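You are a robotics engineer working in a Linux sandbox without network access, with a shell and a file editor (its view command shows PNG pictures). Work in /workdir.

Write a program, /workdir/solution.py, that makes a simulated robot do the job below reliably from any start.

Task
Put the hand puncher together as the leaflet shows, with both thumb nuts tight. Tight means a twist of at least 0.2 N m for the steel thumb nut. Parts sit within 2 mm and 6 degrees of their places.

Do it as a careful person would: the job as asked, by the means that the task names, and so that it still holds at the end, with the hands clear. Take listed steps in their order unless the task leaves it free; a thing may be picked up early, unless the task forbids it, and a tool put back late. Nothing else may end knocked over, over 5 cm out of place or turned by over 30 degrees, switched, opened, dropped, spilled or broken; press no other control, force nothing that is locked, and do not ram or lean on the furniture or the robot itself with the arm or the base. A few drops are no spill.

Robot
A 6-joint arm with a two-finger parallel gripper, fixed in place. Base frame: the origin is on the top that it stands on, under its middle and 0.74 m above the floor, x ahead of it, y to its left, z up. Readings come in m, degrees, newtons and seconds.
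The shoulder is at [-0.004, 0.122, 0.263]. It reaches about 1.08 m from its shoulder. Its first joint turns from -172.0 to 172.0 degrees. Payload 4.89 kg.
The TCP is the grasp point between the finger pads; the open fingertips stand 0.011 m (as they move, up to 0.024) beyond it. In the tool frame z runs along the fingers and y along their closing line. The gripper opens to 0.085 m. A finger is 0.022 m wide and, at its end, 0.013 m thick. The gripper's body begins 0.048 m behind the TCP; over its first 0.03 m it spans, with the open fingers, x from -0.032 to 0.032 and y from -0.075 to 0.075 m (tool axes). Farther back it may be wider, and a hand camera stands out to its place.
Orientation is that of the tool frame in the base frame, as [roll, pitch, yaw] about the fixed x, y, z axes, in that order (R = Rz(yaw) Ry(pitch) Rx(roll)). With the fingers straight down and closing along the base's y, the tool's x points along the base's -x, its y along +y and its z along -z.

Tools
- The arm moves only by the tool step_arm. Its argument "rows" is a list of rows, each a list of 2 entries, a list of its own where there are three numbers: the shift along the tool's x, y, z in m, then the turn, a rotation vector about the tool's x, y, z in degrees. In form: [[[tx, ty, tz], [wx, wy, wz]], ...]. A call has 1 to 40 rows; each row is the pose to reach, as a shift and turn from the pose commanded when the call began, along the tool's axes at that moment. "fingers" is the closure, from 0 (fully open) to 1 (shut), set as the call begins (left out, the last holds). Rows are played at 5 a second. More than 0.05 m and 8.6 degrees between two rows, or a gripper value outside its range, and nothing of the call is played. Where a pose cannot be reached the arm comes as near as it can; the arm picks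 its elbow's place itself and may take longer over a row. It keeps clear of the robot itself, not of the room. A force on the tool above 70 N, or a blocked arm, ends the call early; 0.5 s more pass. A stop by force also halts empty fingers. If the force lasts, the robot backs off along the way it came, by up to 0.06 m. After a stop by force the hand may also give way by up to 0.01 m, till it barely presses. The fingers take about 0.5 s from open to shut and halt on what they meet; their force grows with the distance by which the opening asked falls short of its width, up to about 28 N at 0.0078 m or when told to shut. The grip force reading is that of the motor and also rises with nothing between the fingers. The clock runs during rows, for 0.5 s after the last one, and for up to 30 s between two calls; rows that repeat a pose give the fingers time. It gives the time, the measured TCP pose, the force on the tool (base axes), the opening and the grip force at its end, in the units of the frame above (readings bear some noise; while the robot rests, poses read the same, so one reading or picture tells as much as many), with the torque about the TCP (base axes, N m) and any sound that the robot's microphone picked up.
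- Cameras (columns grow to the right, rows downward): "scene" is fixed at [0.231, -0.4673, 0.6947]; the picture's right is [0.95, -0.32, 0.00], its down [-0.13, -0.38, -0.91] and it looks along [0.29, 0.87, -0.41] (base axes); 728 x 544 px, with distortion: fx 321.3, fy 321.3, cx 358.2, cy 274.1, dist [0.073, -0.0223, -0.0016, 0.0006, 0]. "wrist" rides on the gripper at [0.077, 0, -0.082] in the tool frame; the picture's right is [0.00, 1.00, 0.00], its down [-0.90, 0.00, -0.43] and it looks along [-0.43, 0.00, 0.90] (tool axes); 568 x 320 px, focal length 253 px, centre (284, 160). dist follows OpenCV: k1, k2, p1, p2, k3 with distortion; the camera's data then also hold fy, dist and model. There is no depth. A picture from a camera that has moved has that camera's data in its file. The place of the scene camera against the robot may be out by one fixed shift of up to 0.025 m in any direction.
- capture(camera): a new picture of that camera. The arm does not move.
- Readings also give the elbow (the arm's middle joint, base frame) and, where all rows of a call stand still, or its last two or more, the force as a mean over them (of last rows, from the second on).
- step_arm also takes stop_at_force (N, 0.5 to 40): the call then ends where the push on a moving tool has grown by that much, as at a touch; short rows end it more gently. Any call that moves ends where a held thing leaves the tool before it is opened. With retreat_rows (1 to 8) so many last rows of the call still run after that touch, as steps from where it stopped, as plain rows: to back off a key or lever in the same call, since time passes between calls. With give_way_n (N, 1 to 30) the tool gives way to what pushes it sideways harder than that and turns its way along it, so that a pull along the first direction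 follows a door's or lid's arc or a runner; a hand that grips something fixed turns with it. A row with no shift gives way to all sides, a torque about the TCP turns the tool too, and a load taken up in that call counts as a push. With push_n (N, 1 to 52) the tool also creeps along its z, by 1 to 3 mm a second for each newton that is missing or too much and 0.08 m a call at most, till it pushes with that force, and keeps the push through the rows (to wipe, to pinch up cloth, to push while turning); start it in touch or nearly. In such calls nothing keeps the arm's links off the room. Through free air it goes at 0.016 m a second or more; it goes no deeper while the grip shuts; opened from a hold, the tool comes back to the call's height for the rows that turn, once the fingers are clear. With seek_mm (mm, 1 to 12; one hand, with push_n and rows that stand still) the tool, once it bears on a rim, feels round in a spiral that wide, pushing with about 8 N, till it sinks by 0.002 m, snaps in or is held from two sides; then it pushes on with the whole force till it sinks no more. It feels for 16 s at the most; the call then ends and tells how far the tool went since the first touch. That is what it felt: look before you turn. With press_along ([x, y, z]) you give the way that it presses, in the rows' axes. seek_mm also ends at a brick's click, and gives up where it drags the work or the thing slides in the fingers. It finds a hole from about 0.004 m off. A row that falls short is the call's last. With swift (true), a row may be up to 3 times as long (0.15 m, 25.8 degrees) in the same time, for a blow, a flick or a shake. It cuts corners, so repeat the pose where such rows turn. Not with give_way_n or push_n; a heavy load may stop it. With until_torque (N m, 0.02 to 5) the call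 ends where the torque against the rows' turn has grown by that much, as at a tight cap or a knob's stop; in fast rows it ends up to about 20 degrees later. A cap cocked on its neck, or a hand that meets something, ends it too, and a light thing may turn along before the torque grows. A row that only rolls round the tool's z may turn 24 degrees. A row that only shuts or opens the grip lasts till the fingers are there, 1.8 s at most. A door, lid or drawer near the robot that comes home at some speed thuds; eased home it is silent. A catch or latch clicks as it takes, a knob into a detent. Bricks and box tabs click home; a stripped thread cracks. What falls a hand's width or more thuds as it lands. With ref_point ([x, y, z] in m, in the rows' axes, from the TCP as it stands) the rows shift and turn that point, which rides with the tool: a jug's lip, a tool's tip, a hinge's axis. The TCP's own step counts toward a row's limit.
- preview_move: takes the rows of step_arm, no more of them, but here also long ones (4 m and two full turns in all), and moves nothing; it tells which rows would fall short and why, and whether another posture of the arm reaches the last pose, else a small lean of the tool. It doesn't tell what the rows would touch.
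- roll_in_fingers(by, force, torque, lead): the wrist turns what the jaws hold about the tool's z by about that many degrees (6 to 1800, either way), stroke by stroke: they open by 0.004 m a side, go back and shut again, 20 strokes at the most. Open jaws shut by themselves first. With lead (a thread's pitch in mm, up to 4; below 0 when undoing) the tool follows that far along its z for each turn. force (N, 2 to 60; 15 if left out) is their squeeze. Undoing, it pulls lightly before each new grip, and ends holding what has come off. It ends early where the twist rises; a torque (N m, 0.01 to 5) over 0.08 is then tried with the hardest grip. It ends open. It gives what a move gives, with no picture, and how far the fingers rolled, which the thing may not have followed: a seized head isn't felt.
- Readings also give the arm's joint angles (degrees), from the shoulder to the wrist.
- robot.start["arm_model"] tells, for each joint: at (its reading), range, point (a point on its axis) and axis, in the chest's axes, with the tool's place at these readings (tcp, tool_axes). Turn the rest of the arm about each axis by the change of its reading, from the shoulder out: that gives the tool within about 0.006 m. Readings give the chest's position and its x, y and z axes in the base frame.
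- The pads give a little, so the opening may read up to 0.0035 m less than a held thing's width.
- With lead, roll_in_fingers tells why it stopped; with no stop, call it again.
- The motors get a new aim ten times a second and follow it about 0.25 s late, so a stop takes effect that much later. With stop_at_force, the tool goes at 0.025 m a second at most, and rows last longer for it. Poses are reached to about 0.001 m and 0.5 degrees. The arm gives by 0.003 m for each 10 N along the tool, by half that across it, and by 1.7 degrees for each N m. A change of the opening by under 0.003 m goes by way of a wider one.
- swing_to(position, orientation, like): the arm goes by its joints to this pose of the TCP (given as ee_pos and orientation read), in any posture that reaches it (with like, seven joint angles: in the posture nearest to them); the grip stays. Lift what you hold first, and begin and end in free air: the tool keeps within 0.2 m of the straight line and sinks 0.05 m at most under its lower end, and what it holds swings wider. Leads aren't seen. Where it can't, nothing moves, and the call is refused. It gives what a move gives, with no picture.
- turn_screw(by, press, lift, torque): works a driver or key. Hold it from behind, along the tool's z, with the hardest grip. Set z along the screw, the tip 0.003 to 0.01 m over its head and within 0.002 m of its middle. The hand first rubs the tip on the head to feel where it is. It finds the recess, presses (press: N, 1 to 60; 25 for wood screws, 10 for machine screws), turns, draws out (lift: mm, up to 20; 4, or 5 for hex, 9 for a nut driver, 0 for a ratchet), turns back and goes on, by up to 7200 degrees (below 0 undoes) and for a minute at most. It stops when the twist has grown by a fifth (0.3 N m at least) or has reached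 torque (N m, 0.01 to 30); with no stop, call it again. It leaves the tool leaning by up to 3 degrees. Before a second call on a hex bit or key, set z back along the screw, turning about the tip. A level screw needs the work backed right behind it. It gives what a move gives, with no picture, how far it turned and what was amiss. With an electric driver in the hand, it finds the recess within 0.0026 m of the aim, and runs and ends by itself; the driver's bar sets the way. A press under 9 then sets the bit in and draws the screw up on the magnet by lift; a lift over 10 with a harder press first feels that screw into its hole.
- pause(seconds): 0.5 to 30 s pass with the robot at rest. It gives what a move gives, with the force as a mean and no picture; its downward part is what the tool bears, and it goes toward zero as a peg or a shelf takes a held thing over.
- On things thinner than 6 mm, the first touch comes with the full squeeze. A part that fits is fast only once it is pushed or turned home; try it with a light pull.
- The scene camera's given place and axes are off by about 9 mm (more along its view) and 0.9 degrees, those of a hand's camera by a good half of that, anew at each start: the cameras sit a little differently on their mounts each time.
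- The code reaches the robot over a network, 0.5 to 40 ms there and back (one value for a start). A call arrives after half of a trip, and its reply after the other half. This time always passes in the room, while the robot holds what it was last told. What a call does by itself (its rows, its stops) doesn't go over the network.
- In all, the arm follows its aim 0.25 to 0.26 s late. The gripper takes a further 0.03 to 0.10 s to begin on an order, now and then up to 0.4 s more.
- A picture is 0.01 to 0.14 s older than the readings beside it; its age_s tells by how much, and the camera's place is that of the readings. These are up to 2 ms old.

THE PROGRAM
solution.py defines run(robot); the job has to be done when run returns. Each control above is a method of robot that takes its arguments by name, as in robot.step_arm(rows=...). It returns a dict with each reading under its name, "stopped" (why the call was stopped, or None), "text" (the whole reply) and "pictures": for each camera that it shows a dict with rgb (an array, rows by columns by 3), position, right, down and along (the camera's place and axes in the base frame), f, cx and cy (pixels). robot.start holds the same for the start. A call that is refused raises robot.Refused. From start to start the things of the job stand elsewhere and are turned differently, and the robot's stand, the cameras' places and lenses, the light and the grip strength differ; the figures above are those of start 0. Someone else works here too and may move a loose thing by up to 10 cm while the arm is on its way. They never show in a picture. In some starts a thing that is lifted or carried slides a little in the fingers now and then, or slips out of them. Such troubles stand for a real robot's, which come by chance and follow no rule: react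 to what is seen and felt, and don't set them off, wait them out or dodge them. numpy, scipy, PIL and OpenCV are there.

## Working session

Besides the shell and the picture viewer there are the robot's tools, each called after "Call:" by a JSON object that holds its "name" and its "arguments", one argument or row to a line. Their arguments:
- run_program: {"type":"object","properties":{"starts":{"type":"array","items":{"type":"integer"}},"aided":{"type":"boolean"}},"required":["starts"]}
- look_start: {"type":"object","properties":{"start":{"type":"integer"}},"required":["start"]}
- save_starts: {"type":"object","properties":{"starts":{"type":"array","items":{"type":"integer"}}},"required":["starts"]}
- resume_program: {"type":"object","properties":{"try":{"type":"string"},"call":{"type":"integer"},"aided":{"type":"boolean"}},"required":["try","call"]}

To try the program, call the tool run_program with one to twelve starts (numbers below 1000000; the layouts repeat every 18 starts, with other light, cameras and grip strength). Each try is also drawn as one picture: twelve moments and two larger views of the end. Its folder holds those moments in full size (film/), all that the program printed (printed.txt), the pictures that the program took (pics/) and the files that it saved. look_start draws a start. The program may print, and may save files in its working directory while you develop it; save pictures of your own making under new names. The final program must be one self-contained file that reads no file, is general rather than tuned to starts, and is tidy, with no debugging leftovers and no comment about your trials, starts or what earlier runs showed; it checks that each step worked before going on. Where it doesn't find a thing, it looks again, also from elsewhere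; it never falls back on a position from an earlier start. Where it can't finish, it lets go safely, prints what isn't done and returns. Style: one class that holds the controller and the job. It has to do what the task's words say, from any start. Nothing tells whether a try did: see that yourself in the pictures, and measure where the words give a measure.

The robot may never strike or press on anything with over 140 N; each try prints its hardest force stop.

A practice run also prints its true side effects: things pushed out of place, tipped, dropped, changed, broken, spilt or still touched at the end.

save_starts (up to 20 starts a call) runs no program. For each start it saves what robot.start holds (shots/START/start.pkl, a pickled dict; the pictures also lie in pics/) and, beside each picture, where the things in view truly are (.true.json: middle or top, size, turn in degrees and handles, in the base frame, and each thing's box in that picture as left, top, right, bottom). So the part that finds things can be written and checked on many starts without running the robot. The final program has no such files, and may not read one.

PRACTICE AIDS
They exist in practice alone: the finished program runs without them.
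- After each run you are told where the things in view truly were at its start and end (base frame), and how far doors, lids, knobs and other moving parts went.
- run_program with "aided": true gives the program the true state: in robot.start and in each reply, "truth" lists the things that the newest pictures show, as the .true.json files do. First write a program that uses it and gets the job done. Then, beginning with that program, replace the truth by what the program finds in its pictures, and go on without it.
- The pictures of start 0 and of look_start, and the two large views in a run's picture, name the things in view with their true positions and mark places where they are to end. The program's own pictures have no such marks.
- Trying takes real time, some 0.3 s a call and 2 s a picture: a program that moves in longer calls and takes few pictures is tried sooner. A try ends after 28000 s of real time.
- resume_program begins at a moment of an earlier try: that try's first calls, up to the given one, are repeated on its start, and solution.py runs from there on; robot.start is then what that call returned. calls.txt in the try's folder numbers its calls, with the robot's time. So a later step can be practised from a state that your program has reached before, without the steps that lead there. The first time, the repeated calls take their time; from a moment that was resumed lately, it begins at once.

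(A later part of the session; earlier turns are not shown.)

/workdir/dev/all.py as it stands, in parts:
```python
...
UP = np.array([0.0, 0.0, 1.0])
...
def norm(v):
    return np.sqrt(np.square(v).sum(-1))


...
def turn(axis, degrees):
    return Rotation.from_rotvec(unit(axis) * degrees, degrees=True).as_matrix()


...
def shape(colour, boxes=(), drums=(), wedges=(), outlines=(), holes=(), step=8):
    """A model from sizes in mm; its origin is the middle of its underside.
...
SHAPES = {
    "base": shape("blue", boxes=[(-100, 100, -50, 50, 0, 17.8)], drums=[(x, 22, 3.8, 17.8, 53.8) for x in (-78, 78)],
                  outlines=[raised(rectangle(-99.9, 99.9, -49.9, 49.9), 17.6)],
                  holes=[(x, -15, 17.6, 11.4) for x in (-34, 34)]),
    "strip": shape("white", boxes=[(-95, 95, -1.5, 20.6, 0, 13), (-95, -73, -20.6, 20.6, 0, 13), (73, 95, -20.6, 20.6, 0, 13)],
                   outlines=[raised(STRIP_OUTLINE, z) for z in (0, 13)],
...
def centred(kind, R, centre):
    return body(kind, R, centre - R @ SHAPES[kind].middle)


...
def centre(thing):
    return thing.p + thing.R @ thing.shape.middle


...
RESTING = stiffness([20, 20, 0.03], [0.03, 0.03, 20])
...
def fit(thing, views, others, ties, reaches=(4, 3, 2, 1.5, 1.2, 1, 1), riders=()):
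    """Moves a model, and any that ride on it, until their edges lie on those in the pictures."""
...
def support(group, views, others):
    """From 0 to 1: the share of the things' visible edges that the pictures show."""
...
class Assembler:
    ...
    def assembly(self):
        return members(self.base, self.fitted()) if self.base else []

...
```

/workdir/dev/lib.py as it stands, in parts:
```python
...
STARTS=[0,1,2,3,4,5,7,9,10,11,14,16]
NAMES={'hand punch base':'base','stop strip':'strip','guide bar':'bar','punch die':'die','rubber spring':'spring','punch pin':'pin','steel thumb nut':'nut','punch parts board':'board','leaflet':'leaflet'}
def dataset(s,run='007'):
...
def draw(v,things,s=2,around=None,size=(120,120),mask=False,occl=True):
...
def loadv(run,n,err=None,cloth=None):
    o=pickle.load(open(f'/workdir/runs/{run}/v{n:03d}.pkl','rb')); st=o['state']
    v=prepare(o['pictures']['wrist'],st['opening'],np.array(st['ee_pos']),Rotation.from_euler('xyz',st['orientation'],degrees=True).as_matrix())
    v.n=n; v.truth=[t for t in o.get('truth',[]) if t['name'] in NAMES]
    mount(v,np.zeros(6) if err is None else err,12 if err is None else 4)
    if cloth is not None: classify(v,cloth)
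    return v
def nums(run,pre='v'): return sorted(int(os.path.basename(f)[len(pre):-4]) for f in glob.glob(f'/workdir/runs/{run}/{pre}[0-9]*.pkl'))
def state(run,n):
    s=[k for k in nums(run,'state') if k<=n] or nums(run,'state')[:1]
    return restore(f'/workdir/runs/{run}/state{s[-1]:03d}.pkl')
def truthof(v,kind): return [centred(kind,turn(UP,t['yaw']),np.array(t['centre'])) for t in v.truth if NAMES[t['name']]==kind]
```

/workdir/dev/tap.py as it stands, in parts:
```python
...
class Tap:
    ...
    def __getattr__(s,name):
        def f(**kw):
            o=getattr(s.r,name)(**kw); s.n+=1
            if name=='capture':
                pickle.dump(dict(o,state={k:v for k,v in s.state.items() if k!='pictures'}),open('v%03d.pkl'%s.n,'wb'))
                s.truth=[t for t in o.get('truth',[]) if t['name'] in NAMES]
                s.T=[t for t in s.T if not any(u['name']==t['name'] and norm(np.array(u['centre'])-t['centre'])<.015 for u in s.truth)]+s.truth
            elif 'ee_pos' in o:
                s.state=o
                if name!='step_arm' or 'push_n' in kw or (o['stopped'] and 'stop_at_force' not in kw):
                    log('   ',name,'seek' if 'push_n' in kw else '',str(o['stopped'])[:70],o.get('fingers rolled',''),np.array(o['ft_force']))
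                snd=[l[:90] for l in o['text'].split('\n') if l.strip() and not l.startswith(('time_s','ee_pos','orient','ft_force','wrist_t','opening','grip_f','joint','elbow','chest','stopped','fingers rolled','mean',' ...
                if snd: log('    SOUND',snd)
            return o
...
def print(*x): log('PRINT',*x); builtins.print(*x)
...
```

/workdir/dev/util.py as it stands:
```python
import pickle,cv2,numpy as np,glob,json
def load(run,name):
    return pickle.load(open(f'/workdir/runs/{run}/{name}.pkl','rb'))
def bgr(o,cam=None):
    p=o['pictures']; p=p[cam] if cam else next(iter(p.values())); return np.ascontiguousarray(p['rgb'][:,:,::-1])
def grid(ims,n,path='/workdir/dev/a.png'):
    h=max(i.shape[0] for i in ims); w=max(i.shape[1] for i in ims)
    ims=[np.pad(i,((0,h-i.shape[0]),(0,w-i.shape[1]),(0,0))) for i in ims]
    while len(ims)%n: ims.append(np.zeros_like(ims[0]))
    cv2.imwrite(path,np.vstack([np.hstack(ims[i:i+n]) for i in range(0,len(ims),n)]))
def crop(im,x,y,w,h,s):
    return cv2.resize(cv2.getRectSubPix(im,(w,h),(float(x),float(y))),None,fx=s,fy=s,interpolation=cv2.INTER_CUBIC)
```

```bash
cd /workdir && grep -v 'overview\|see_held' runs/016_start57/log.txt | grep -v 'locate_base support 0.[789]' | sed 's/board 0[^,]*, leaflet [^,]*,//; s/cpu[0-9]*//' | cut -c1-200 | awk 'NR>8' | head -150
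```

```text
#61 122s seated None | support 0.37 colour 0.00 !!die t0/0 d[-137.1 -15.0 12.5] off [ 0.05 -0.03  1.62] 
#89 159s survey  strip 0.88 t0/0 d[-0.1 -0.7 -0.5] y-0.1, bar 0.80 t0/0 d[-0.3 -0.9 0.0] y0.2, spring 0.90 t0/0 d[0.2 0.5 0.0], die 0.89 t0/0 d[0.6 0.3 -0.5], spring 0.87 t0/0 d[-0.3 0.6 0.0], die 0.7
#93 194s inspect die 0.86 t0/0 d[-0.5 1.0 -0.5] r0.61 
#93 194s choose_grasp direct True lean 0 slant 0 open 36 cost 0.00 
#101 208s pick support 0.71 open 21.3 die t0/0 d[-0.5 1.0 -0.5] arm [ 0.66 -1.76 -0.39] 
#107 223s lower_into True [-0.44  0.64 -0.3 ] 
#114 233s seated ok | support 0.86 colour 0.79 die t0/0 d[0.1 -0.0 -0.6] off [-0.12  0.15 -0.55] 
#119 248s inspect die 0.82 t0/0 d[-1.0 -0.8 -0.5] r1.11 
#119 248s choose_grasp direct False lean 45 slant 45 open 36 cost 1.84 
#127 262s pick support 0.74 open 21.1 die t0/0 d[-1.0 -0.6 -0.4] arm [ 0.6  -0.79  1.1 ] 
#128 270s DROP die [ 0.52 -0.13  0.1 ] from base [-34.87 148.48  96.7 ]
#129 271s PRINT Setback: lab drop.
#143 296s seated None | support 0.47 colour 0.00 !!die t0/0 d[-65.1 -21.5 -1.7] off [-0.5   0.12 -1.6 ] 
#147 301s seated ok | support 0.85 colour 0.78 die t1/0 d[-0.1 0.1 -0.4] off [-0.12  0.04 -0.3 ] 
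#175 338s survey  strip 0.89 t0/0 d[-0.1 -0.6 -0.5] y-0.0, bar 0.80 t0/0 d[-0.5 -0.7 0.0] y0.0, spring 0.90 t0/0 d[-0.1 0.4 -0.0], spring 0.86 t0/0 d[-0.3 0.6 0.0], die 0.78 t0/0 d[-0.2 -1.4 -0.5], pi
#179 374s inspect die 0.82 t0/0 d[-0.6 -0.1 -0.5] r0.55 
#179 374s choose_grasp direct True lean 0 slant 0 open 36 cost 0.32 
#186 389s pick support 0.69 open 21.3 die t0/0 d[-0.0 0.8 -0.5] arm [ 1.43 -0.67  0.59] 
#193 406s     step_arm seek stopped in row 2: it sank and bears again, or is held from two sides;   [-0.7 -0.8 -0.7]
#193 406s     SOUND ['the tool went since the first touch: [-0.0008, -0.0005, -0.0066]']
#194 407s lower_into True [-0.6   0.17 -0.59] 
#201 416s seated ok | support 0.84 colour 0.75 die t1/0 d[0.4 0.1 -0.2] off [-0.09 -0.   -0.08] 
#207 430s inspect strip 0.88 t0/0 d[0.1 -0.4 -0.5] y-0.0 r0.93 
#207 430s choose_grasp direct True lean 0 slant 0 open 36 cost 0.15 
#215 444s pick support 0.81 open 21.9 strip t0/0 d[0.2 -0.3 -0.5] y-0.4 arm [-0.46 -0.09  0.82] 
#222 480s     step_arm seek None  [1.4 2.2 3.2]
#222 480s     SOUND ['the tool went since the first touch: [-0.0001, 0.0013, -0.0013]']
#224 485s     step_arm seek stopped in row 2: it sank and bears again, or is held from two sides;   [-0.2 -0.6  1.2]
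#224 485s     SOUND ['the tool went since the first touch: [0.0004, 0.0011, -0.0003]']
#225 486s lower_into True [-0.33  1.08  3.53] 
#232 496s seated ok | support 0.93 colour 0.80 strip t0/0 d[-0.1 0.6 0.6] y-0.5 off [0.22 0.63 1.09] 
#238 506s inspect bar 0.80 t0/0 d[-0.4 0.0 0.0] y0.2 r0.97 
#238 506s choose_grasp direct True lean 0 slant 0 open 72 cost 0.30 
#246 522s pick support 0.82 open 58.3 bar t0/1 d[-0.3 0.3 0.0] y0.2 arm [-0.29  1.27  0.72] 
#247 526s DROP bar [ 0.64 -0.03  0.09] from base [-171.44   95.52   94.18]
#248 528s PRINT Setback: lab drop.
#261 548s seated None | support 0.34 colour 0.46 !!bar t1/17 d[-195.7 44.5 20.7] y8.0 off [-1.04 -0.48 -2.3 ] 
#265 553s seated ok | support 0.91 colour 0.89 strip t1/0 d[-0.2 0.1 -0.3] y-0.5 off [-0.04  0.65  0.14] 
#269 558s seated ok | support 0.83 colour 0.79 die t0/0 d[0.8 -0.2 -0.3] off [ 0.05 -0.14 -0.28] 
#273 563s seated ok | support 0.88 colour 0.57 die t1/0 d[0.3 1.0 -0.5] off [-0.3   0.13 -0.43] 
#301 596s survey  bar 0.76 t15/17 d[-0.2 -0.3 0.1] y-0.4, spring 0.90 t0/0 d[-0.1 0.5 0.0], spring 0.89 t0/0 d[-0.2 0.5 0.0], pin 0.78 t0/0 d[0.1 -0.7 0.3], nut 0.69 t0/0 d[0.2 -2.2 -0.5], !!nut 0.67 
#307 636s inspect bar 0.80 t15/17 d[-0.3 0.2 0.1] y-0.5 r0.64 
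#307 636s choose_grasp direct False lean 16 slant 3 open 72 cost 3.18 
#315 655s pick support 0.81 open 58.1 bar t15/16 d[-0.2 -0.2 0.0] y-0.4 arm [ 0.1  -0.27  0.38] 
#319 668s set_down at [ 535.04 -126.28    0.93] tilt 0 low 0.5 
#326 680s inspect bar 0.79 t1/0 d[0.2 -0.1 1.7] y-0.2 r0.55 
#326 680s choose_grasp direct True lean 1 slant 0 open 72 cost 0.22 
#334 694s pick support 0.84 open 58.1 bar t1/0 d[0.1 0.3 1.5] y-0.1 arm [-0.47 -0.2   0.09] 
#337 700s PRINT Setback: the base is not where it was.
#341 712s set_down at [ 535.05 -125.55    1.54] tilt 0 low 0.8 
#354 735s seated None | support 0.33 colour 0.46 !!bar t1/1 d[-0.9 -2.2 -32.8] y0.8 off [-1.2  -0.33 -1.87] 
#358 740s seated ok | support 0.90 colour 0.79 strip t1/0 d[-0.1 0.2 -0.2] y-0.5 off [0.09 0.73 0.2 ] 
#362 744s seated ok | support 0.83 colour 0.79 die t0/0 d[0.7 -0.2 -1.2] off [-0.   -0.25 -1.18] 
#366 749s seated ok | support 0.86 colour 0.56 die t1/0 d[0.6 0.9 -0.7] off [-0.13  0.11 -0.69] 
#409 804s survey  bar 0.81 t0/0 d[0.1 0.0 0.0] y-0.1, spring 0.90 t0/0 d[0.0 0.4 0.0], spring 0.89 t0/0 d[-0.3 0.5 0.0], pin 0.79 t0/0 d[0.2 -0.8 0.3], nut 0.73 t0/0 d[0.1 -1.6 -0.5], nut 0.72 t0/0 d[
#415 844s inspect bar 0.82 t1/0 d[-0.3 -0.3 1.5] y-0.3 r0.55 
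#415 844s choose_grasp direct True lean 1 slant 0 open 72 cost 0.19 
#423 857s pick support 0.84 open 58.1 bar t1/0 d[0.1 -0.4 1.4] y-0.2 arm [ 0.24 -0.31  0.55] 
#426 863s locate_base support 0.57 base t0/0 d[-0.0 0.1 -0.0] y0.4 
#430 873s     step_arm seek stopped in row 2: it sank and bears again, or is held from two sides;   [-0.8  1.4 -3.6]
#430 873s     SOUND ['the tool went since the first touch: [-0.0002, 0.0, -0.022]']
#432 878s     step_arm seek stopped in row 2: it sank and bears again, or is held from two sides;   [ 0.1  0.8 -2.7]
#432 878s     SOUND ['the tool went since the first touch: [-0.0014, -0.0008, 0.0]']
#433 879s lower_into True [-1.7  -0.98  1.44] 
#440 890s seated ok | support 0.86 colour 0.87 bar t0/0 d[0.2 0.1 0.6] y-0.5 off [-0.67 -0.1   0.57] 
#444 896s inspect nut 0.70 t0/0 d[0.4 -0.7 -0.5] r0.64 
#444 896s choose_grasp direct True lean 0 slant 0 open 41 cost 0.01 
#452 910s pick support 0.60 open 26.2 nut t0/0 d[0.1 -0.2 -0.4] arm [-0.29  0.39 -0.61] 
#453 912s DROP nut [ 0.64 -0.    0.11] from base [-184.07   72.09  105.76]
#454 913s PRINT Setback: lab drop.
#467 935s seated None | support 0.35 colour 0.89 !!nut t1/0 d[-264.9 -33.7 43.5] off [-0.51  0.3  -1.09] 
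#471 941s seated None | support 0.27 colour 0.86 !!nut t0/0 d[-115.5 15.8 42.8] off [ 0.38  0.19 -1.71] 
#475 945s seated ok | support 0.85 colour 0.96 bar t1/0 d[0.7 0.2 0.7] y-0.5 off [-0.78 -0.22  0.67] 
#503 978s survey  spring 0.90 t0/0 d[0.1 0.6 0.0], spring 0.88 t0/0 d[-0.2 0.6 0.0], pin 0.77 t0/0 d[0.5 -0.7 0.3], !!nut 0.74 t0/180 d[0.4 -0.1 -0.5], pin 0.65 t0/0 d[-0.1 -0.0 0.3], nut 0.63 t0/0 d[
#507 1014s inspect !!nut 0.79 t0/180 d[0.1 1.1 -0.5] r0.68 
#507 1014s choose_grasp direct True lean 0 slant 0 open 41 cost 0.01 
#514 1026s pick support 0.53 open 27.1 !!nut t0/180 d[-0.6 0.2 -0.5] arm [0.26 0.35 0.5 ] 
#520 1040s lower_into True [0.06 0.06 0.26] 
#521 1080s     roll_in_fingers  None 706.0 [0.6 0.2 0.9]
#521 1080s     SOUND ['strokes: 5']
#522 1108s     roll_in_fingers  None 389.0 [-0.2 -0.2 -0.1]
#522 1108s     SOUND ['strokes: 4']
#523 1135s     roll_in_fingers  None 418.0 [ 0.7  0.6 -0.4]
#523 1135s     SOUND ['strokes: 3']
#524 1157s     roll_in_fingers  None 188.0 [ 0.1 -0.2  0.7]
#524 1157s     SOUND ['strokes: 3']
#530 1166s seated ok | support 0.68 colour 0.92 !!nut t1/180 d[-0.2 -0.2 -1.6] off [-0.37 -0.71 -1.15] 
#534 1172s inspect nut 0.70 t0/0 d[0.2 -0.7 -0.5] r0.78 
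#534 1172s choose_grasp direct True lean 0 slant 0 open 41 cost 0.49 
#542 1186s pick support 0.58 open 26.5 nut t0/2 d[0.7 -1.3 -0.5] arm [-0.45 -0.72  0.1 ] 
#548 1200s lower_into True [0.06 0.24 7.01] 
#549 1260s     roll_in_fingers  None 1020.0 [ 0.2 -0.6  0.4]
#549 1260s     SOUND ['strokes: 7']
#550 1329s     roll_in_fingers  None 1080.0 [-0.3 -0.4 -0.4]
#550 1329s     SOUND ['strokes: 7']
#551 1350s     roll_in_fingers  the twist at the wrist rose to the torque asked for 64.0 [ 0.4 -0.4  0.2]
#551 1350s     SOUND ['strokes: 3']
#557 1358s seated ok | support 0.80 colour 0.93 nut t1/0 d[-0.6 -0.8 0.6] off [ 0.25 -0.53 -0.01] 
#561 1364s seated None | support 0.74 colour 0.92 !!nut t1/180 d[-0.4 -0.5 -3.0] off [-0.54 -0.28 -2.51] 
#561 1364s PRINT Setback: a nut is not on its stud.
#574 1386s seated ok | support 0.79 colour 0.92 nut t0/0 d[0.2 -1.0 0.3] off [ 0.48 -0.76 -0.33] 
#578 1391s seated None | support 0.75 colour 0.94 !!nut t1/180 d[0.4 -0.5 -2.9] off [-0.44 -0.74 -2.43] 
#636 1529s survey  spring 0.88 t0/0 d[0.1 0.9 -0.0], spring 0.87 t0/0 d[-0.3 0.8 -0.0], pin 0.80 t0/0 d[0.3 -0.7 0.3], pin 0.61 t0/0 d[0.1 -0.1 0.3] 
#636 1529s PRINT Setback: no loose nut was found.
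#647 1578s seated ok | support 0.79 colour 0.93 nut t1/0 d[0.1 -0.5 0.2] off [ 0.53 -0.46 -0.48] 
#651 1582s seated ok | support 0.72 colour 0.93 !!nut t1/180 d[-0.0 -0.6 -2.0] off [-0.53 -0.67 -1.61] 
#694 1638s survey  spring 0.90 t0/0 d[0.1 0.4 0.0], spring 0.88 t0/0 d[-0.1 0.4 0.0], pin 0.80 t0/0 d[0.2 -0.6 0.3], pin 0.65 t0/0 d[0.1 -0.1 0.3] 
#698 1674s seated ok | support 0.75 colour 0.94 !!nut t0/180 d[0.1 -0.7 -1.4] off [ 0.1  -0.23 -0.98] 
#704 1722s     roll_in_fingers  None 551.0 [ 0.3 -0.5  0.2]
#704 1722s     SOUND ['strokes: 4']
#705 1748s     roll_in_fingers  None 292.0 [-0.8  0.6 -0.6]
#705 1748s     SOUND ['strokes: 3']
#706 1763s     roll_in_fingers  None 148.0 [ 0.5  1.1 -0.2]
#706 1763s     SOUND ['strokes: 3']
#707 1778s     roll_in_fingers  None 176.0 [0.7 0.1 1. ]
#707 1778s     SOUND ['strokes: 3']
#708 1801s     roll_in_fingers  None 176.0 [ 0.5 -0.2 -0.1]
#708 1801s     SOUND ['strokes: 3']
#709 1825s     roll_in_fingers  None 234.0 [ 0.3  0.1 -0.1]
#709 1825s     SOUND ['strokes: 3']
#715 1834s seated None | support 0.73 colour 0.94 !!nut t2/180 d[0.2 -0.5 -2.5] off [-0.69 -0.87 -2.06] 
#715 1834s PRINT Setback: a nut did not come tight.
#728 1854s seated ok | support 0.79 colour 0.93 nut t1/0 d[-0.1 -0.6 -0.1] off [ 0.29 -0.33 -0.63] 
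#732 1859s seated None | support 0.68 colour 0.92 !!nut t1/180 d[-0.1 -0.4 -2.8] off [-0.91 -0.64 -2.3 ] 
#790 1938s survey  spring 0.89 t0/0 d[0.1 0.9 -0.0], spring 0.87 t0/0 d[-0.2 0.9 -0.0], pin 0.80 t0/0 d[0.2 -0.6 0.3], pin 0.62 t0/0 d[-0.1 -0.1 0.3], !!nut 0.43 t0/180 d[-5.8 2.0 -0.5] 
#794 1975s inspect !!nut 0.48 t50/180 d[-6.2 1.1 -3.2] r0.51 
#794 1975s choose_grasp direct False lean 50 slant 0 open 41 cost 1.39 
#802 1992s pick support 0.43 open 27.0 !!nut t49/180 d[-6.5 0.5 -3.9] arm [-0.93 -0.52 -0.21] 
#806 2005s set_down at [645.03   9.72  -0.44] tilt 0 low -0.2 
#811 2012s inspect !!nut 0.78 t0/180 d[0.1 -0.6 -0.5] r0.66 
#811 2012s choose_grasp direct True lean 0 slant 0 open 41 cost 0.00 
#819 2025s pick support 0.49 open 26.7 !!nut t0/180 d[-1.0 -0.1 -0.5] arm [-1.16  0.25 -0.4 ] 
#820 2028s     step_arm  stopped in row 13: the held thing left the tool; the commanded pose is  [-0.3 -1.  -0.2]
#820 2028s PRINT Setback: the nut is no longer in the fingers.
#833 2049s seated ok | support 0.80 colour 0.94 nut t1/0 d[0.2 -0.8 0.3] off [ 0.35 -0.41 -0.23] 
#837 2055s seated None | support 0.30 colour 0.88 !!nut t0/180 d[1.1 0.5 -2.7] off [ 0.32  0.33 -2.25] 
#895 2133s survey  spring 0.89 t0/0 d[0.0 0.9 -0.0], spring 0.88 t0/0 d[-0.3 1.0 -0.0], pin 0.79 t0/0 d[-0.1 -0.5 0.3], !!nut 0.72 t4/153 d[-0.5 0.5 1.3], pin 0.62 t0/0 d[-0.1 -0.0 0.3] 
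#899 2172s inspect !!nut 0.71 t4/153 d[-0.3 0.8 -0.5] r0.73 
#899 2172s choose_grasp direct False lean 7 slant 3 open 41 cost 0.97 
#907 2190s pick support 0.52 open 27.3 !!nut t4/152 d[-0.3 -0.0 -1.4] arm [-1.76  0.5   0.09] 
#911 2202s set_down at [646.19  10.84   3.3 ] tilt 0 low 3.5 
#916 2209s inspect !!nut 0.72 t0/180 d[-0.0 0.6 -0.5] r0.65 
#916 2209s choose_grasp direct True lean 0 slant 0 open 41 cost 0.01 
#924 2223s pick support 0.54 open 26.8 !!nut t0/179 d[-0.2 0.6 -0.5] arm [0.71 0.4  0.3 ] 
#930 2236s lower_into True [ 0.07 -0.31 -0.22] 
#931 2273s     roll_in_fingers  None 513.0 [-0.2  1.4  0.2]
#931 2273s     SOUND ['strokes: 4']
#932 2300s     roll_in_fingers  None 369.0 [-0.8  0.5  0.8]
#932 2300s     SOUND ['strokes: 4']
#933 2318s     roll_in_fingers  None 225.0 [-0.3  0.6  0.2]
```

```bash
cd /workdir && cat > dev/t21.py <<'E'
from lib import *
run='016_start57'
a=state(run,507)
ims=[]
for n in nums(run):
    if n in range(441,453) or n in range(504,531) or n in range(531,562) or n in range(807,820) or n in range(896,917):
        v=loadv(run,n,a.mount_error,a.cloth)
        ds=[t for t in v.truth if t['name']=='steel thumb nut']
        if not ds: continue
        t=min(ds,key=lambda t:norm(np.array(t['centre'])-v.p))
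        im=draw(v,[],3,np.array(t['centre']),(80,80)); cv2.putText(im,'%d t%d'%(n,t['tilt']),(4,20),0,.6,(0,255,255),1); ims.append(im)
print(len(ims),t)
tile(ims[:35],7)
E
cd dev && python3 t21.py
```

```text
30 {'name': 'steel thumb nut', 'centre': [0.646, 0.01, 0.008], 'size': [0.027, 0.027, 0.015], 'yaw': -89.0, 'tilt': 180, 'foot_top_z': [0.0, 0.015]}
```

View /workdir/dev/a.png

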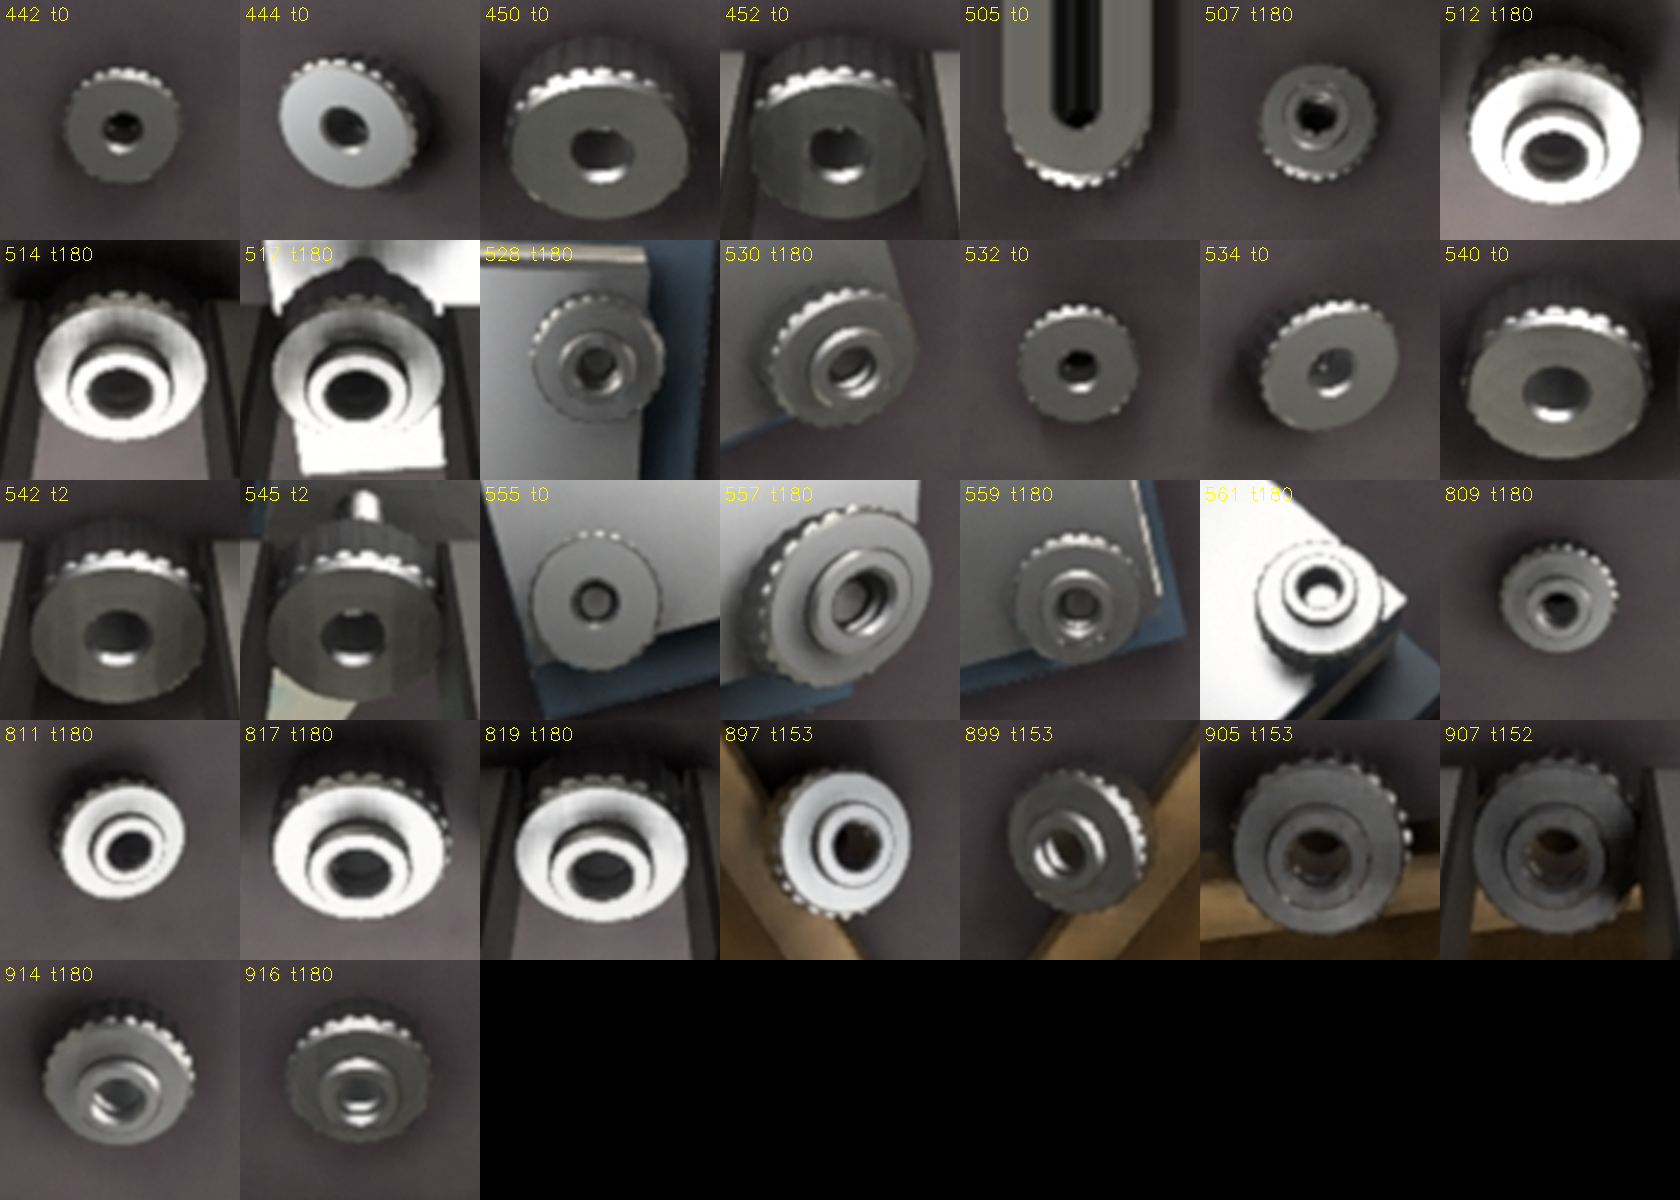

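```bash
cd /workdir && sed -i "s/'the twist'))\]/'the twist','strokes','the tool went'))]/" dev/tap.py && f(){ grep -v 'overview\|see_held\|SOUND ..stro\|SOUND ..the tool\|seated' $1 | grep -v 'locate_base support 0.[6789]' | sed 's/board 0[^,]*, leaflet [^,]*,//; s/cpu[0-9]*//' | cut -c1-${2:-170}; }; f runs/016_start58/log.txt 230 | head -70; grep -h SOUND runs/016*/log.txt | grep -v 'strokes\|tool went' | head
```

```text
#16 29s calibrate_camera [ 1.55  3.39 -9.87] [0.47 0.6  0.01] base t0/0 d[0.3 0.3 -0.1] y0.1 
#40 81s survey  strip 0.90 t0/0 d[0.3 0.5 -0.5] y0.4, bar 0.82 t0/0 d[0.0 -0.2 0.0] y-0.2, spring 0.89 t0/0 d[0.1 1.0 -0.0], die 0.82 t0/0 d[0.9 -1.2 -0.5], spring 0.81 t0/0 d[-0.3 0.3 -0.0], pin 0.76 t0/0 d[0.6 -0.0 0.3], nut 0.7
#44 115s inspect die 0.85 t0/0 d[0.1 0.5 -0.5] r0.69 
#44 115s choose_grasp direct True lean 0 slant 0 open 36 cost 0.01 
#52 129s pick support 0.73 open 21.9 die t0/0 d[-0.0 0.4 -0.5] arm [-0.07  0.51 -0.4 ] 
#53 133s DROP die [0.49 0.05 0.11] from base [-37.86  -8.31 109.7 ]
#54 134s PRINT Setback: lab drop.
#95 194s survey  strip 0.91 t0/0 d[0.6 0.3 -0.5] y0.4, bar 0.83 t0/0 d[0.2 -0.3 0.0] y-0.2, spring 0.89 t0/0 d[0.3 0.8 0.0], spring 0.80 t0/0 d[0.2 0.1 -0.0], pin 0.78 t0/0 d[0.4 -0.4 0.3], die 0.78 t0/0 d[1.2 -1.6 -0.5], nut 0.72
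#99 230s inspect !!die 0.68 t0/36 d[0.3 -0.7 2.5] r0.48 
#99 230s choose_grasp direct True lean 0 slant 0 open 36 cost 0.04 
#106 243s PRINT Setback: the fingers did not close on the die.
#160 326s survey  strip 0.91 t0/0 d[0.5 0.4 -0.5] y0.4, bar 0.84 t0/0 d[0.2 -0.3 0.0] y-0.2, spring 0.88 t0/0 d[0.3 1.0 -0.0], spring 0.83 t0/0 d[0.0 0.5 0.0], pin 0.80 t0/0 d[0.2 -0.3 0.3], die 0.76 t0/0 d[1.2 -1.0 -0.5], nut 0.7
#164 363s inspect die 0.86 t0/0 d[0.6 -0.6 -0.5] r0.79 
#164 363s choose_grasp direct True lean 0 slant 0 open 36 cost 0.01 
#172 377s pick support 0.70 open 21.4 die t0/0 d[0.4 -0.2 -0.5] arm [-0.68  0.13  0.91] 
#173 380s DROP die [ 0.61 -0.11  0.11] from base [110.71 124.28 110.21]
#174 382s PRINT Setback: lab drop.
#215 440s survey  strip 0.91 t0/0 d[0.6 0.4 -0.5] y0.4, bar 0.82 t0/0 d[0.5 -0.4 0.0] y-0.2, spring 0.89 t0/0 d[0.5 0.9 -0.0], spring 0.81 t0/0 d[0.2 0.3 -0.0], pin 0.79 t0/0 d[0.2 -0.2 0.3], nut 0.71 t0/0 d[0.4 -1.7 -0.5], nut 0.
#219 478s inspect die 0.73 t89/90 d[-0.0 0.1 -0.1] r0.68 
#219 478s choose_grasp direct False lean 25 slant 66 open 30 cost 3.88 
#225 492s pick support 0.54 open 21.6 die t91/90 d[-0.0 -0.3 0.7] arm [-0.33 -0.75 -0.44] 
#229 506s set_down at [615.34  21.34   1.91] tilt 8 low 1.2 
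#234 517s inspect !!die 0.60 t0/0 d[-61.6 -100.8 -0.5] r0.61 
#234 517s choose_grasp direct True lean 0 slant 0 open 36 cost 0.01 
#242 531s pick support 0.75 open 21.6 !!die t0/180 d[0.1 -0.1 -0.5] arm [-0.19 -0.31  1.  ] 
#248 546s lower_into True [ 0.41  0.37 -0.38] 
#261 567s inspect strip 0.90 t0/0 d[0.4 0.4 -0.5] y0.4 r0.88 
#261 567s choose_grasp direct True lean 0 slant 0 open 36 cost 0.35 
#269 583s pick support 0.80 open 22.1 strip t0/0 d[0.3 0.2 -0.5] y0.5 arm [ 1.02 -0.31  0.41] 
#276 604s lower_into True [-0.53  0.04 -0.06] 
#289 624s inspect bar 0.81 t2/0 d[-0.2 -0.2 0.8] y-0.2 r0.99 
#289 624s choose_grasp direct True lean 4 slant 3 open 72 cost 0.73 
#297 640s pick support 0.78 open 58.0 bar t2/0 d[-0.3 0.1 0.5] y-0.2 arm [-0.55  0.13  0.58] 
#298 644s DROP bar [ 0.85 -0.05  0.11] from base [ 40.87 359.76 108.83]
#299 645s PRINT Setback: lab drop.
#348 716s survey  bar 0.78 t23/24 d[0.6 0.2 0.2] y0.1, spring 0.88 t0/0 d[0.2 1.0 -0.0], pin 0.81 t0/0 d[0.6 0.0 0.3], nut 0.71 t0/0 d[-0.6 -1.6 -0.5], pin 0.70 t0/0 d[0.4 0.8 0.3], !!nut 0.69 t32/0 d[0.1 -1.6 3.8], spring 0.61 t2
#354 752s inspect bar 0.83 t23/24 d[0.5 0.0 -0.1] y0.2 r0.85 
#354 752s choose_grasp direct False lean 0 slant 23 open 72 cost 1.87 
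#361 769s PRINT Setback: the fingers did not close on the bar.
#423 863s survey  bar 0.83 t0/0 d[0.3 0.1 0.0] y0.2, spring 0.89 t0/0 d[0.2 0.6 0.0], spring 0.86 t0/0 d[0.4 0.5 0.0], pin 0.81 t0/0 d[0.4 -0.1 0.3], nut 0.72 t0/0 d[-0.1 -1.2 -0.5], !!nut 0.71 t29/0 d[0.8 -1.9 -0.0], pin 0.71 t0/
#429 902s inspect bar 0.78 t2/0 d[-0.0 0.2 0.7] y0.2 r0.86 
#429 902s choose_grasp direct True lean 2 slant 0 open 72 cost 0.22 
#437 914s pick support 0.81 open 58.0 bar t2/0 d[0.0 0.2 0.6] y0.1 arm [0.21 0.12 0.53] 
#440 921s locate_base support 0.56 base t0/0 d[0.3 0.3 -0.1] y0.0 
#444 934s     step_arm seek stopped in row 2: it sank and bears again, or is held from two sides;   [-0.2  0.5 -3.5]
#445 935s lower_into True [-0.79  0.11  0.55] 
#456 950s inspect nut 0.75 t0/0 d[0.6 -0.5 -0.5] r0.63 
#456 950s choose_grasp direct True lean 0 slant 0 open 41 cost 0.01 
#464 964s pick support 0.53 open 27.1 nut t0/1 d[0.3 -1.0 -0.5] arm [ 0.74 -0.18 -0.  ] 
#465 968s DROP nut [0.52 0.08 0.11] from base [-71.01  26.27 111.67]
#466 969s PRINT Setback: lab drop.
#468 973s     SOUND ['heard: thud, thud']
#511 1032s survey  spring 0.87 t0/0 d[0.3 0.8 -0.0], spring 0.82 t0/0 d[0.4 0.5 -0.0], pin 0.81 t0/0 d[0.4 0.1 0.3], pin 0.71 t0/0 d[-0.1 0.5 0.3], nut 0.69 t0/0 d[0.8 -1.3 -0.5], !!nut 0.56 t93/1 d[-324.0 -41.2 5.0] 
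#515 1073s inspect !!nut 0.43 t99/1 d[-329.2 -58.4 4.9] r0.34 
#515 1073s choose_grasp direct False lean 42 slant 57 open 41 cost 2.71 
#521 1087s PRINT Setback: the fingers did not close on the nut.
#592 1221s survey  spring 0.89 t0/0 d[0.5 0.9 -0.0], spring 0.84 t0/0 d[0.0 0.9 0.0], pin 0.80 t0/0 d[0.4 -0.3 0.3], nut 0.75 t0/0 d[0.8 -1.0 -0.5], pin 0.69 t0/0 d[0.2 0.3 0.3], !!nut 0.46 t106/1 d[-332.4 0.8 5.3] 
#596 1258s PRINT Setback: the nut is not where it was.
#667 1361s survey  spring 0.89 t0/0 d[0.3 0.9 0.0], spring 0.84 t0/0 d[0.2 0.9 0.0], pin 0.80 t0/0 d[0.4 -0.2 0.3], nut 0.75 t0/0 d[0.8 -1.1 -0.5], pin 0.69 t0/0 d[0.4 0.5 0.3], !!nut 0.46 t75/1 d[-322.7 0.9 5.1] 
#671 1398s PRINT Setback: the nut is not where it was.
#742 1502s survey  spring 0.89 t0/0 d[0.4 0.9 -0.0], spring 0.84 t0/0 d[0.2 0.7 0.0], pin 0.81 t0/0 d[0.4 -0.2 0.3], nut 0.74 t0/0 d[0.8 -1.1 -0.5], pin 0.70 t0/0 d[0.6 -0.1 0.3], !!nut 0.46 t104/1 d[-339.5 0.6 5.1] 
#746 1539s PRINT Setback: the nut is not where it was.
#817 1642s survey  spring 0.90 t0/0 d[0.3 0.8 -0.0], spring 0.84 t0/0 d[0.2 0.7 0.0], pin 0.81 t0/0 d[0.4 -0.1 0.3], nut 0.73 t0/0 d[0.6 -0.9 -0.5], pin 0.71 t0/0 d[0.3 0.1 0.3], !!nut 0.46 t104/1 d[-330.9 0.7 5.2] 
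#821 1680s PRINT Setback: the nut is not where it was.
#892 1782s survey  spring 0.90 t0/0 d[0.3 0.9 0.0], spring 0.84 t0/0 d[0.1 0.9 0.0], pin 0.80 t0/0 d[0.4 -0.1 0.3], nut 0.74 t0/0 d[0.6 -1.0 -0.5], pin 0.68 t0/0 d[-0.3 0.5 0.3], !!nut 0.47 t108/1 d[-343.7 1.1 5.3] 
#896 1819s PRINT Setback: the nut is not where it was.
#900 1826s PRINT Not done: fit a nut, fit a nut, fit a spring, fit a spring, fit a pin, fit a pin, tighten a nut, tighten a nut.
#468 973s     SOUND ['heard: thud, thud']
```

```bash
cd /workdir && grep -A8 'DROP\|not between' runs/016_start64/log.txt | grep 'DROP\|PRINT' ; grep 'inspect\|choose\|set_down\|blocked' runs/016_start64/log.txt | cut -c1-120
```

```text
#53 125s PRINT Setback: the die is not between the fingers.
#111 246s DROP die [ 0.41 -0.36  0.11] from base [-105.44    5.35  109.61]
#112 247s PRINT Setback: lab drop.
#250 522s DROP strip [ 0.35 -0.37  0.11] from base [-48.73  36.93 109.48]
#251 524s PRINT Setback: lab drop.
#343 714s DROP bar [ 0.33 -0.34  0.11] from base [-19.16  13.98 109.79]
#344 715s PRINT Setback: lab drop.
#468 1129s DROP nut [ 0.64 -0.6   0.11] from base [-405.64  144.18  108.72]
#469 1130s PRINT Setback: lab drop.
#587 1544s DROP spring [ 0.7  -0.57  0.11] from base [-453.83   91.41  110.32]
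#588 1545s PRINT Setback: lab drop.
#704 1772s DROP pin [ 0.4  -0.44  0.14] from base [-126.5    87.1   140.13]
#705 1773s PRINT Setback: lab drop.
#48 114s inspect die 0.87 t0/0 d[-0.2 -0.5 -0.5] r0.80 cpu1
#48 114s choose_grasp direct True lean 0 slant 0 open 36 cost 0.02 cpu0
#102 226s inspect die 0.87 t0/0 d[-0.7 0.4 -0.5] r0.78 cpu2
#102 226s choose_grasp direct True lean 0 slant 0 open 36 cost 0.17 cpu1
#176 368s inspect die 0.69 t90/90 d[0.1 0.5 -0.3] r0.62 cpu1
#176 368s choose_grasp direct False lean 24 slant 66 open 36 cost 2.51 cpu1
#188 398s set_down at [ 501.05 -394.08    1.94] tilt 8 low 1.2 cpu0
#193 409s inspect die 0.86 t0/0 d[-0.2 -0.2 -0.5] r0.64 cpu1
#193 409s choose_grasp direct True lean 0 slant 0 open 36 cost 0.02 cpu0
#216 452s inspect die 0.88 t0/0 d[-0.3 0.5 -0.5] r0.85 cpu1
#216 452s choose_grasp direct True lean 0 slant 0 open 36 cost 0.14 cpu1
#241 501s inspect strip 0.73 t0/0 d[0.6 0.4 -0.5] y0.0 r0.91 cpu1
#241 501s choose_grasp direct True lean 0 slant 0 open 36 cost 0.30 cpu0
#306 630s inspect strip 0.90 t0/0 d[0.6 -0.0 -1.0] y0.5 r0.50 cpu1
#306 630s choose_grasp direct True lean 0 slant 0 open 36 cost 0.08 cpu0
#334 690s inspect bar 0.81 t7/8 d[-0.5 0.6 0.2] y0.1 r0.93 cpu1
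#334 690s choose_grasp direct True lean 7 slant 0 open 72 cost 0.77 cpu0
#404 832s inspect bar 0.80 t21/24 d[0.3 0.3 0.7] y-0.1 r0.45 cpu1
#404 832s choose_grasp direct True lean 21 slant 0 open 72 cost 2.04 cpu1
#431 892s inspect nut 0.74 t0/0 d[0.0 0.5 -0.5] r0.60 cpu2
#431 892s choose_grasp direct True lean 0 slant 0 open 41 cost 0.01 cpu0
#459 1110s inspect nut 0.70 t0/0 d[-0.7 0.3 -0.5] r1.08 cpu2
#459 1110s choose_grasp direct False lean 36 slant 36 open 41 cost 1.52 cpu1
#518 1230s inspect nut 0.78 t0/0 d[0.3 1.2 -0.5] r0.88 cpu1
#518 1230s choose_grasp direct True lean 0 slant 0 open 41 cost 0.22 cpu0
#578 1528s inspect spring 0.83 t0/0 d[-0.2 0.4 0.0] r0.96 cpu1
#578 1528s choose_grasp direct True lean 0 slant 0 open 33 cost 0.01 cpu0
#645 1656s inspect spring 0.81 t0/0 d[0.2 0.4 -0.0] r0.90 cpu1
#645 1656s choose_grasp direct True lean 0 slant 0 open 33 cost 0.11 cpu1
#670 1707s inspect spring 0.83 t0/0 d[-0.5 -0.1 0.0] r0.98 cpu1
#670 1707s choose_grasp direct True lean 6 slant 6 open 33 cost 0.57 cpu1
#695 1755s inspect pin 0.75 t0/0 d[-1.2 0.8 0.3] r0.80 cpu2
#695 1755s choose_grasp direct True lean 0 slant 0 open 42 cost 0.02 cpu1
#768 1889s inspect pin 0.79 t0/0 d[-0.2 0.2 0.3] r0.59 cpu2
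#768 1889s choose_grasp direct True lean 0 slant 0 open 42 cost 0.02 cpu0
#793 1935s inspect pin 0.78 t0/0 d[0.0 0.4 0.3] r0.91 cpu3
#793 1935s choose_grasp direct True lean 0 slant 0 open 42 cost 0.08 cpu0
```

```bash
cd /workdir && cat > dev/t28.py <<'E'
from lib import *
run='016_start57'
a=state(run,507)
sets=[(505,507,512),(809,811,817),(914,916,922)]
V=[[loadv(run,n,a.mount_error,a.cloth) for n in s if n in nums(run)] for s in sets]
res=[]
for r in (6.5,7,7.5,8):
  for h in (2,2.5,3,3.5,4,4.5):
    SHAPES['nut']=shape("steel", drums=[(0, 0, 13.05, h+.3, 14.7),(0,0,r,0,h)], holes=[(0, 0, z, 4.4) for z in (0, 15)]+[(0,0,0,r)])
    sc=[]
    for vs in V:
        t=[t for t in vs[1].truth if 'nut' in t['name'] and t['tilt']>170][0]
        b=fit(centred('nut',turn([1,0,0],180),np.array(t['centre'])-.0005*UP),vs,[],RESTING,(3,2,1.5,1,1)); sc.append(support([b],vs,[]))
    res.append((np.mean(sc),r,h)); 
print(*sorted(res,reverse=True)[:8],sep='\n')
_,r,h=max(res)
SHAPES['nut']=shape("steel", drums=[(0, 0, 13.05, h+.3, 14.7),(0,0,r,0,h)], holes=[(0, 0, z, 4.4) for z in (0, 15)]+[(0,0,0,r)])
ims=[]
for vs in V:
    t=[t for t in vs[1].truth if 'nut' in t['name'] and t['tilt']>170][0]
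    b=fit(centred('nut',turn([1,0,0],180),np.array(t['centre'])-.0005*UP),vs,[],RESTING,(3,2,1.5,1,1))
    ims+=[draw(v,[b],4,centre(b),(80,80)) for v in vs[1:]]
a=state(run,337); v=loadv(run,337,a.mount_error,a.cloth); a.slots=state(run,326).slots
ims2=draw(v,a.assembly()+truthof(v,'bar'),2)
tile(ims,6,'/workdir/dev/b.png'); b=cv2.imread('/workdir/dev/b.png'); tile([b,ims2],1)
E
cd dev && python3 t28.py; grep '^#33[47]' ../runs/016_start57/log.txt
```

```text
(np.float64(0.8508494098082992), 6.5, 3)
(np.float64(0.8501269718106457), 6.5, 2)
(np.float64(0.8498472094433364), 6.5, 2.5)
(np.float64(0.8400229611490753), 6.5, 3.5)
(np.float64(0.8354904300392857), 7, 2)
(np.float64(0.8348271358498177), 6.5, 4)
(np.float64(0.8340938661141878), 7, 2.5)
(np.float64(0.8274554260018397), 7, 3)
#334 694s see_held [-0.46 -0.19  1.2 ] [ 0.06  0.9  -0.12] model: bar t1/0 d[0.1 0.3 1.5] y-0.1 open 58.1 cpu0
#334 694s pick support 0.84 open 58.1 bar t1/0 d[0.1 0.3 1.5] y-0.1 arm [-0.47 -0.2   0.09] cpu0
#337 700s see_held [-0.07 -0.01  1.09] [ 0.05  1.18 -0.07] model: bar t0/1 d[0.3 -0.1 1.4] y0.4 open 58.1 cpu0
#337 700s PRINT Setback: the base is not where it was.
```

```bash
cd /workdir; ls; ls dev src; wc -l src/*; cat dev/build.sh
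```

```text
__pycache__
dev
pics
runs
shots
solution.py
src
start0
dev:
a.png
all.py
b.png
base.py
build.sh
c.png
cal.pkl
cal17.npy
drop.py
ed.py
exp1.py
found0.pkl
found1.pkl
found10.pkl
found11.pkl
found14.pkl
found16.pkl
found2.pkl
found3.pkl
found4.pkl
found5.pkl
found7.pkl
found9.pkl
g.pkl
kin.py
lab.py
lab2.py
lay.py
leaf0.png
leaf1.png
lib.py
meas.py
nr.pkl
o1.txt
o2.txt
sc0.png
sc1.png
sc2.png
st0.pkl
st1.pkl
st10.pkl
st11.pkl
st14.pkl
st16.pkl
st2.pkl
st3.pkl
st4.pkl
st5.pkl
st7.pkl
st9.pkl
sum.py
t1.py
t10.py
t11.py
t11a.py
t12.py
t13.py
t14.py
t14b.py
t15.py
t16.py
t17.py
t18.py
t19.py
t2.py
t20.py
t21.py
t22.py
t23.py
t24.py
t25.py
t26.py
t27.py
t28.py
t3.py
t4.py
t5.py
t6.py
t7.py
t8.py
t9.py
tap.py
trace.py
util.py
v1.py
v10.py
v11.py
v2.py
v3.py
v4.py
v5.py
v6.py
v7.py
v8.py
v9.py

src:
10_geometry.py
20_arm.py
30_vision.py
35_finding.py
40_planning.py
50_job.py
  245 src/10_geometry.py
  136 src/20_arm.py
  151 src/30_vision.py
  317 src/35_finding.py
  245 src/40_planning.py
  533 src/50_job.py
 1627 total
#!/bin/sh
cd /workdir
if [ "$1" = dev ]; then cat src/*.py dev/tap.py $2 > solution.py; else cat src/*.py > solution.py; fi
python3 -m py_compile solution.py && wc -l solution.py
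```

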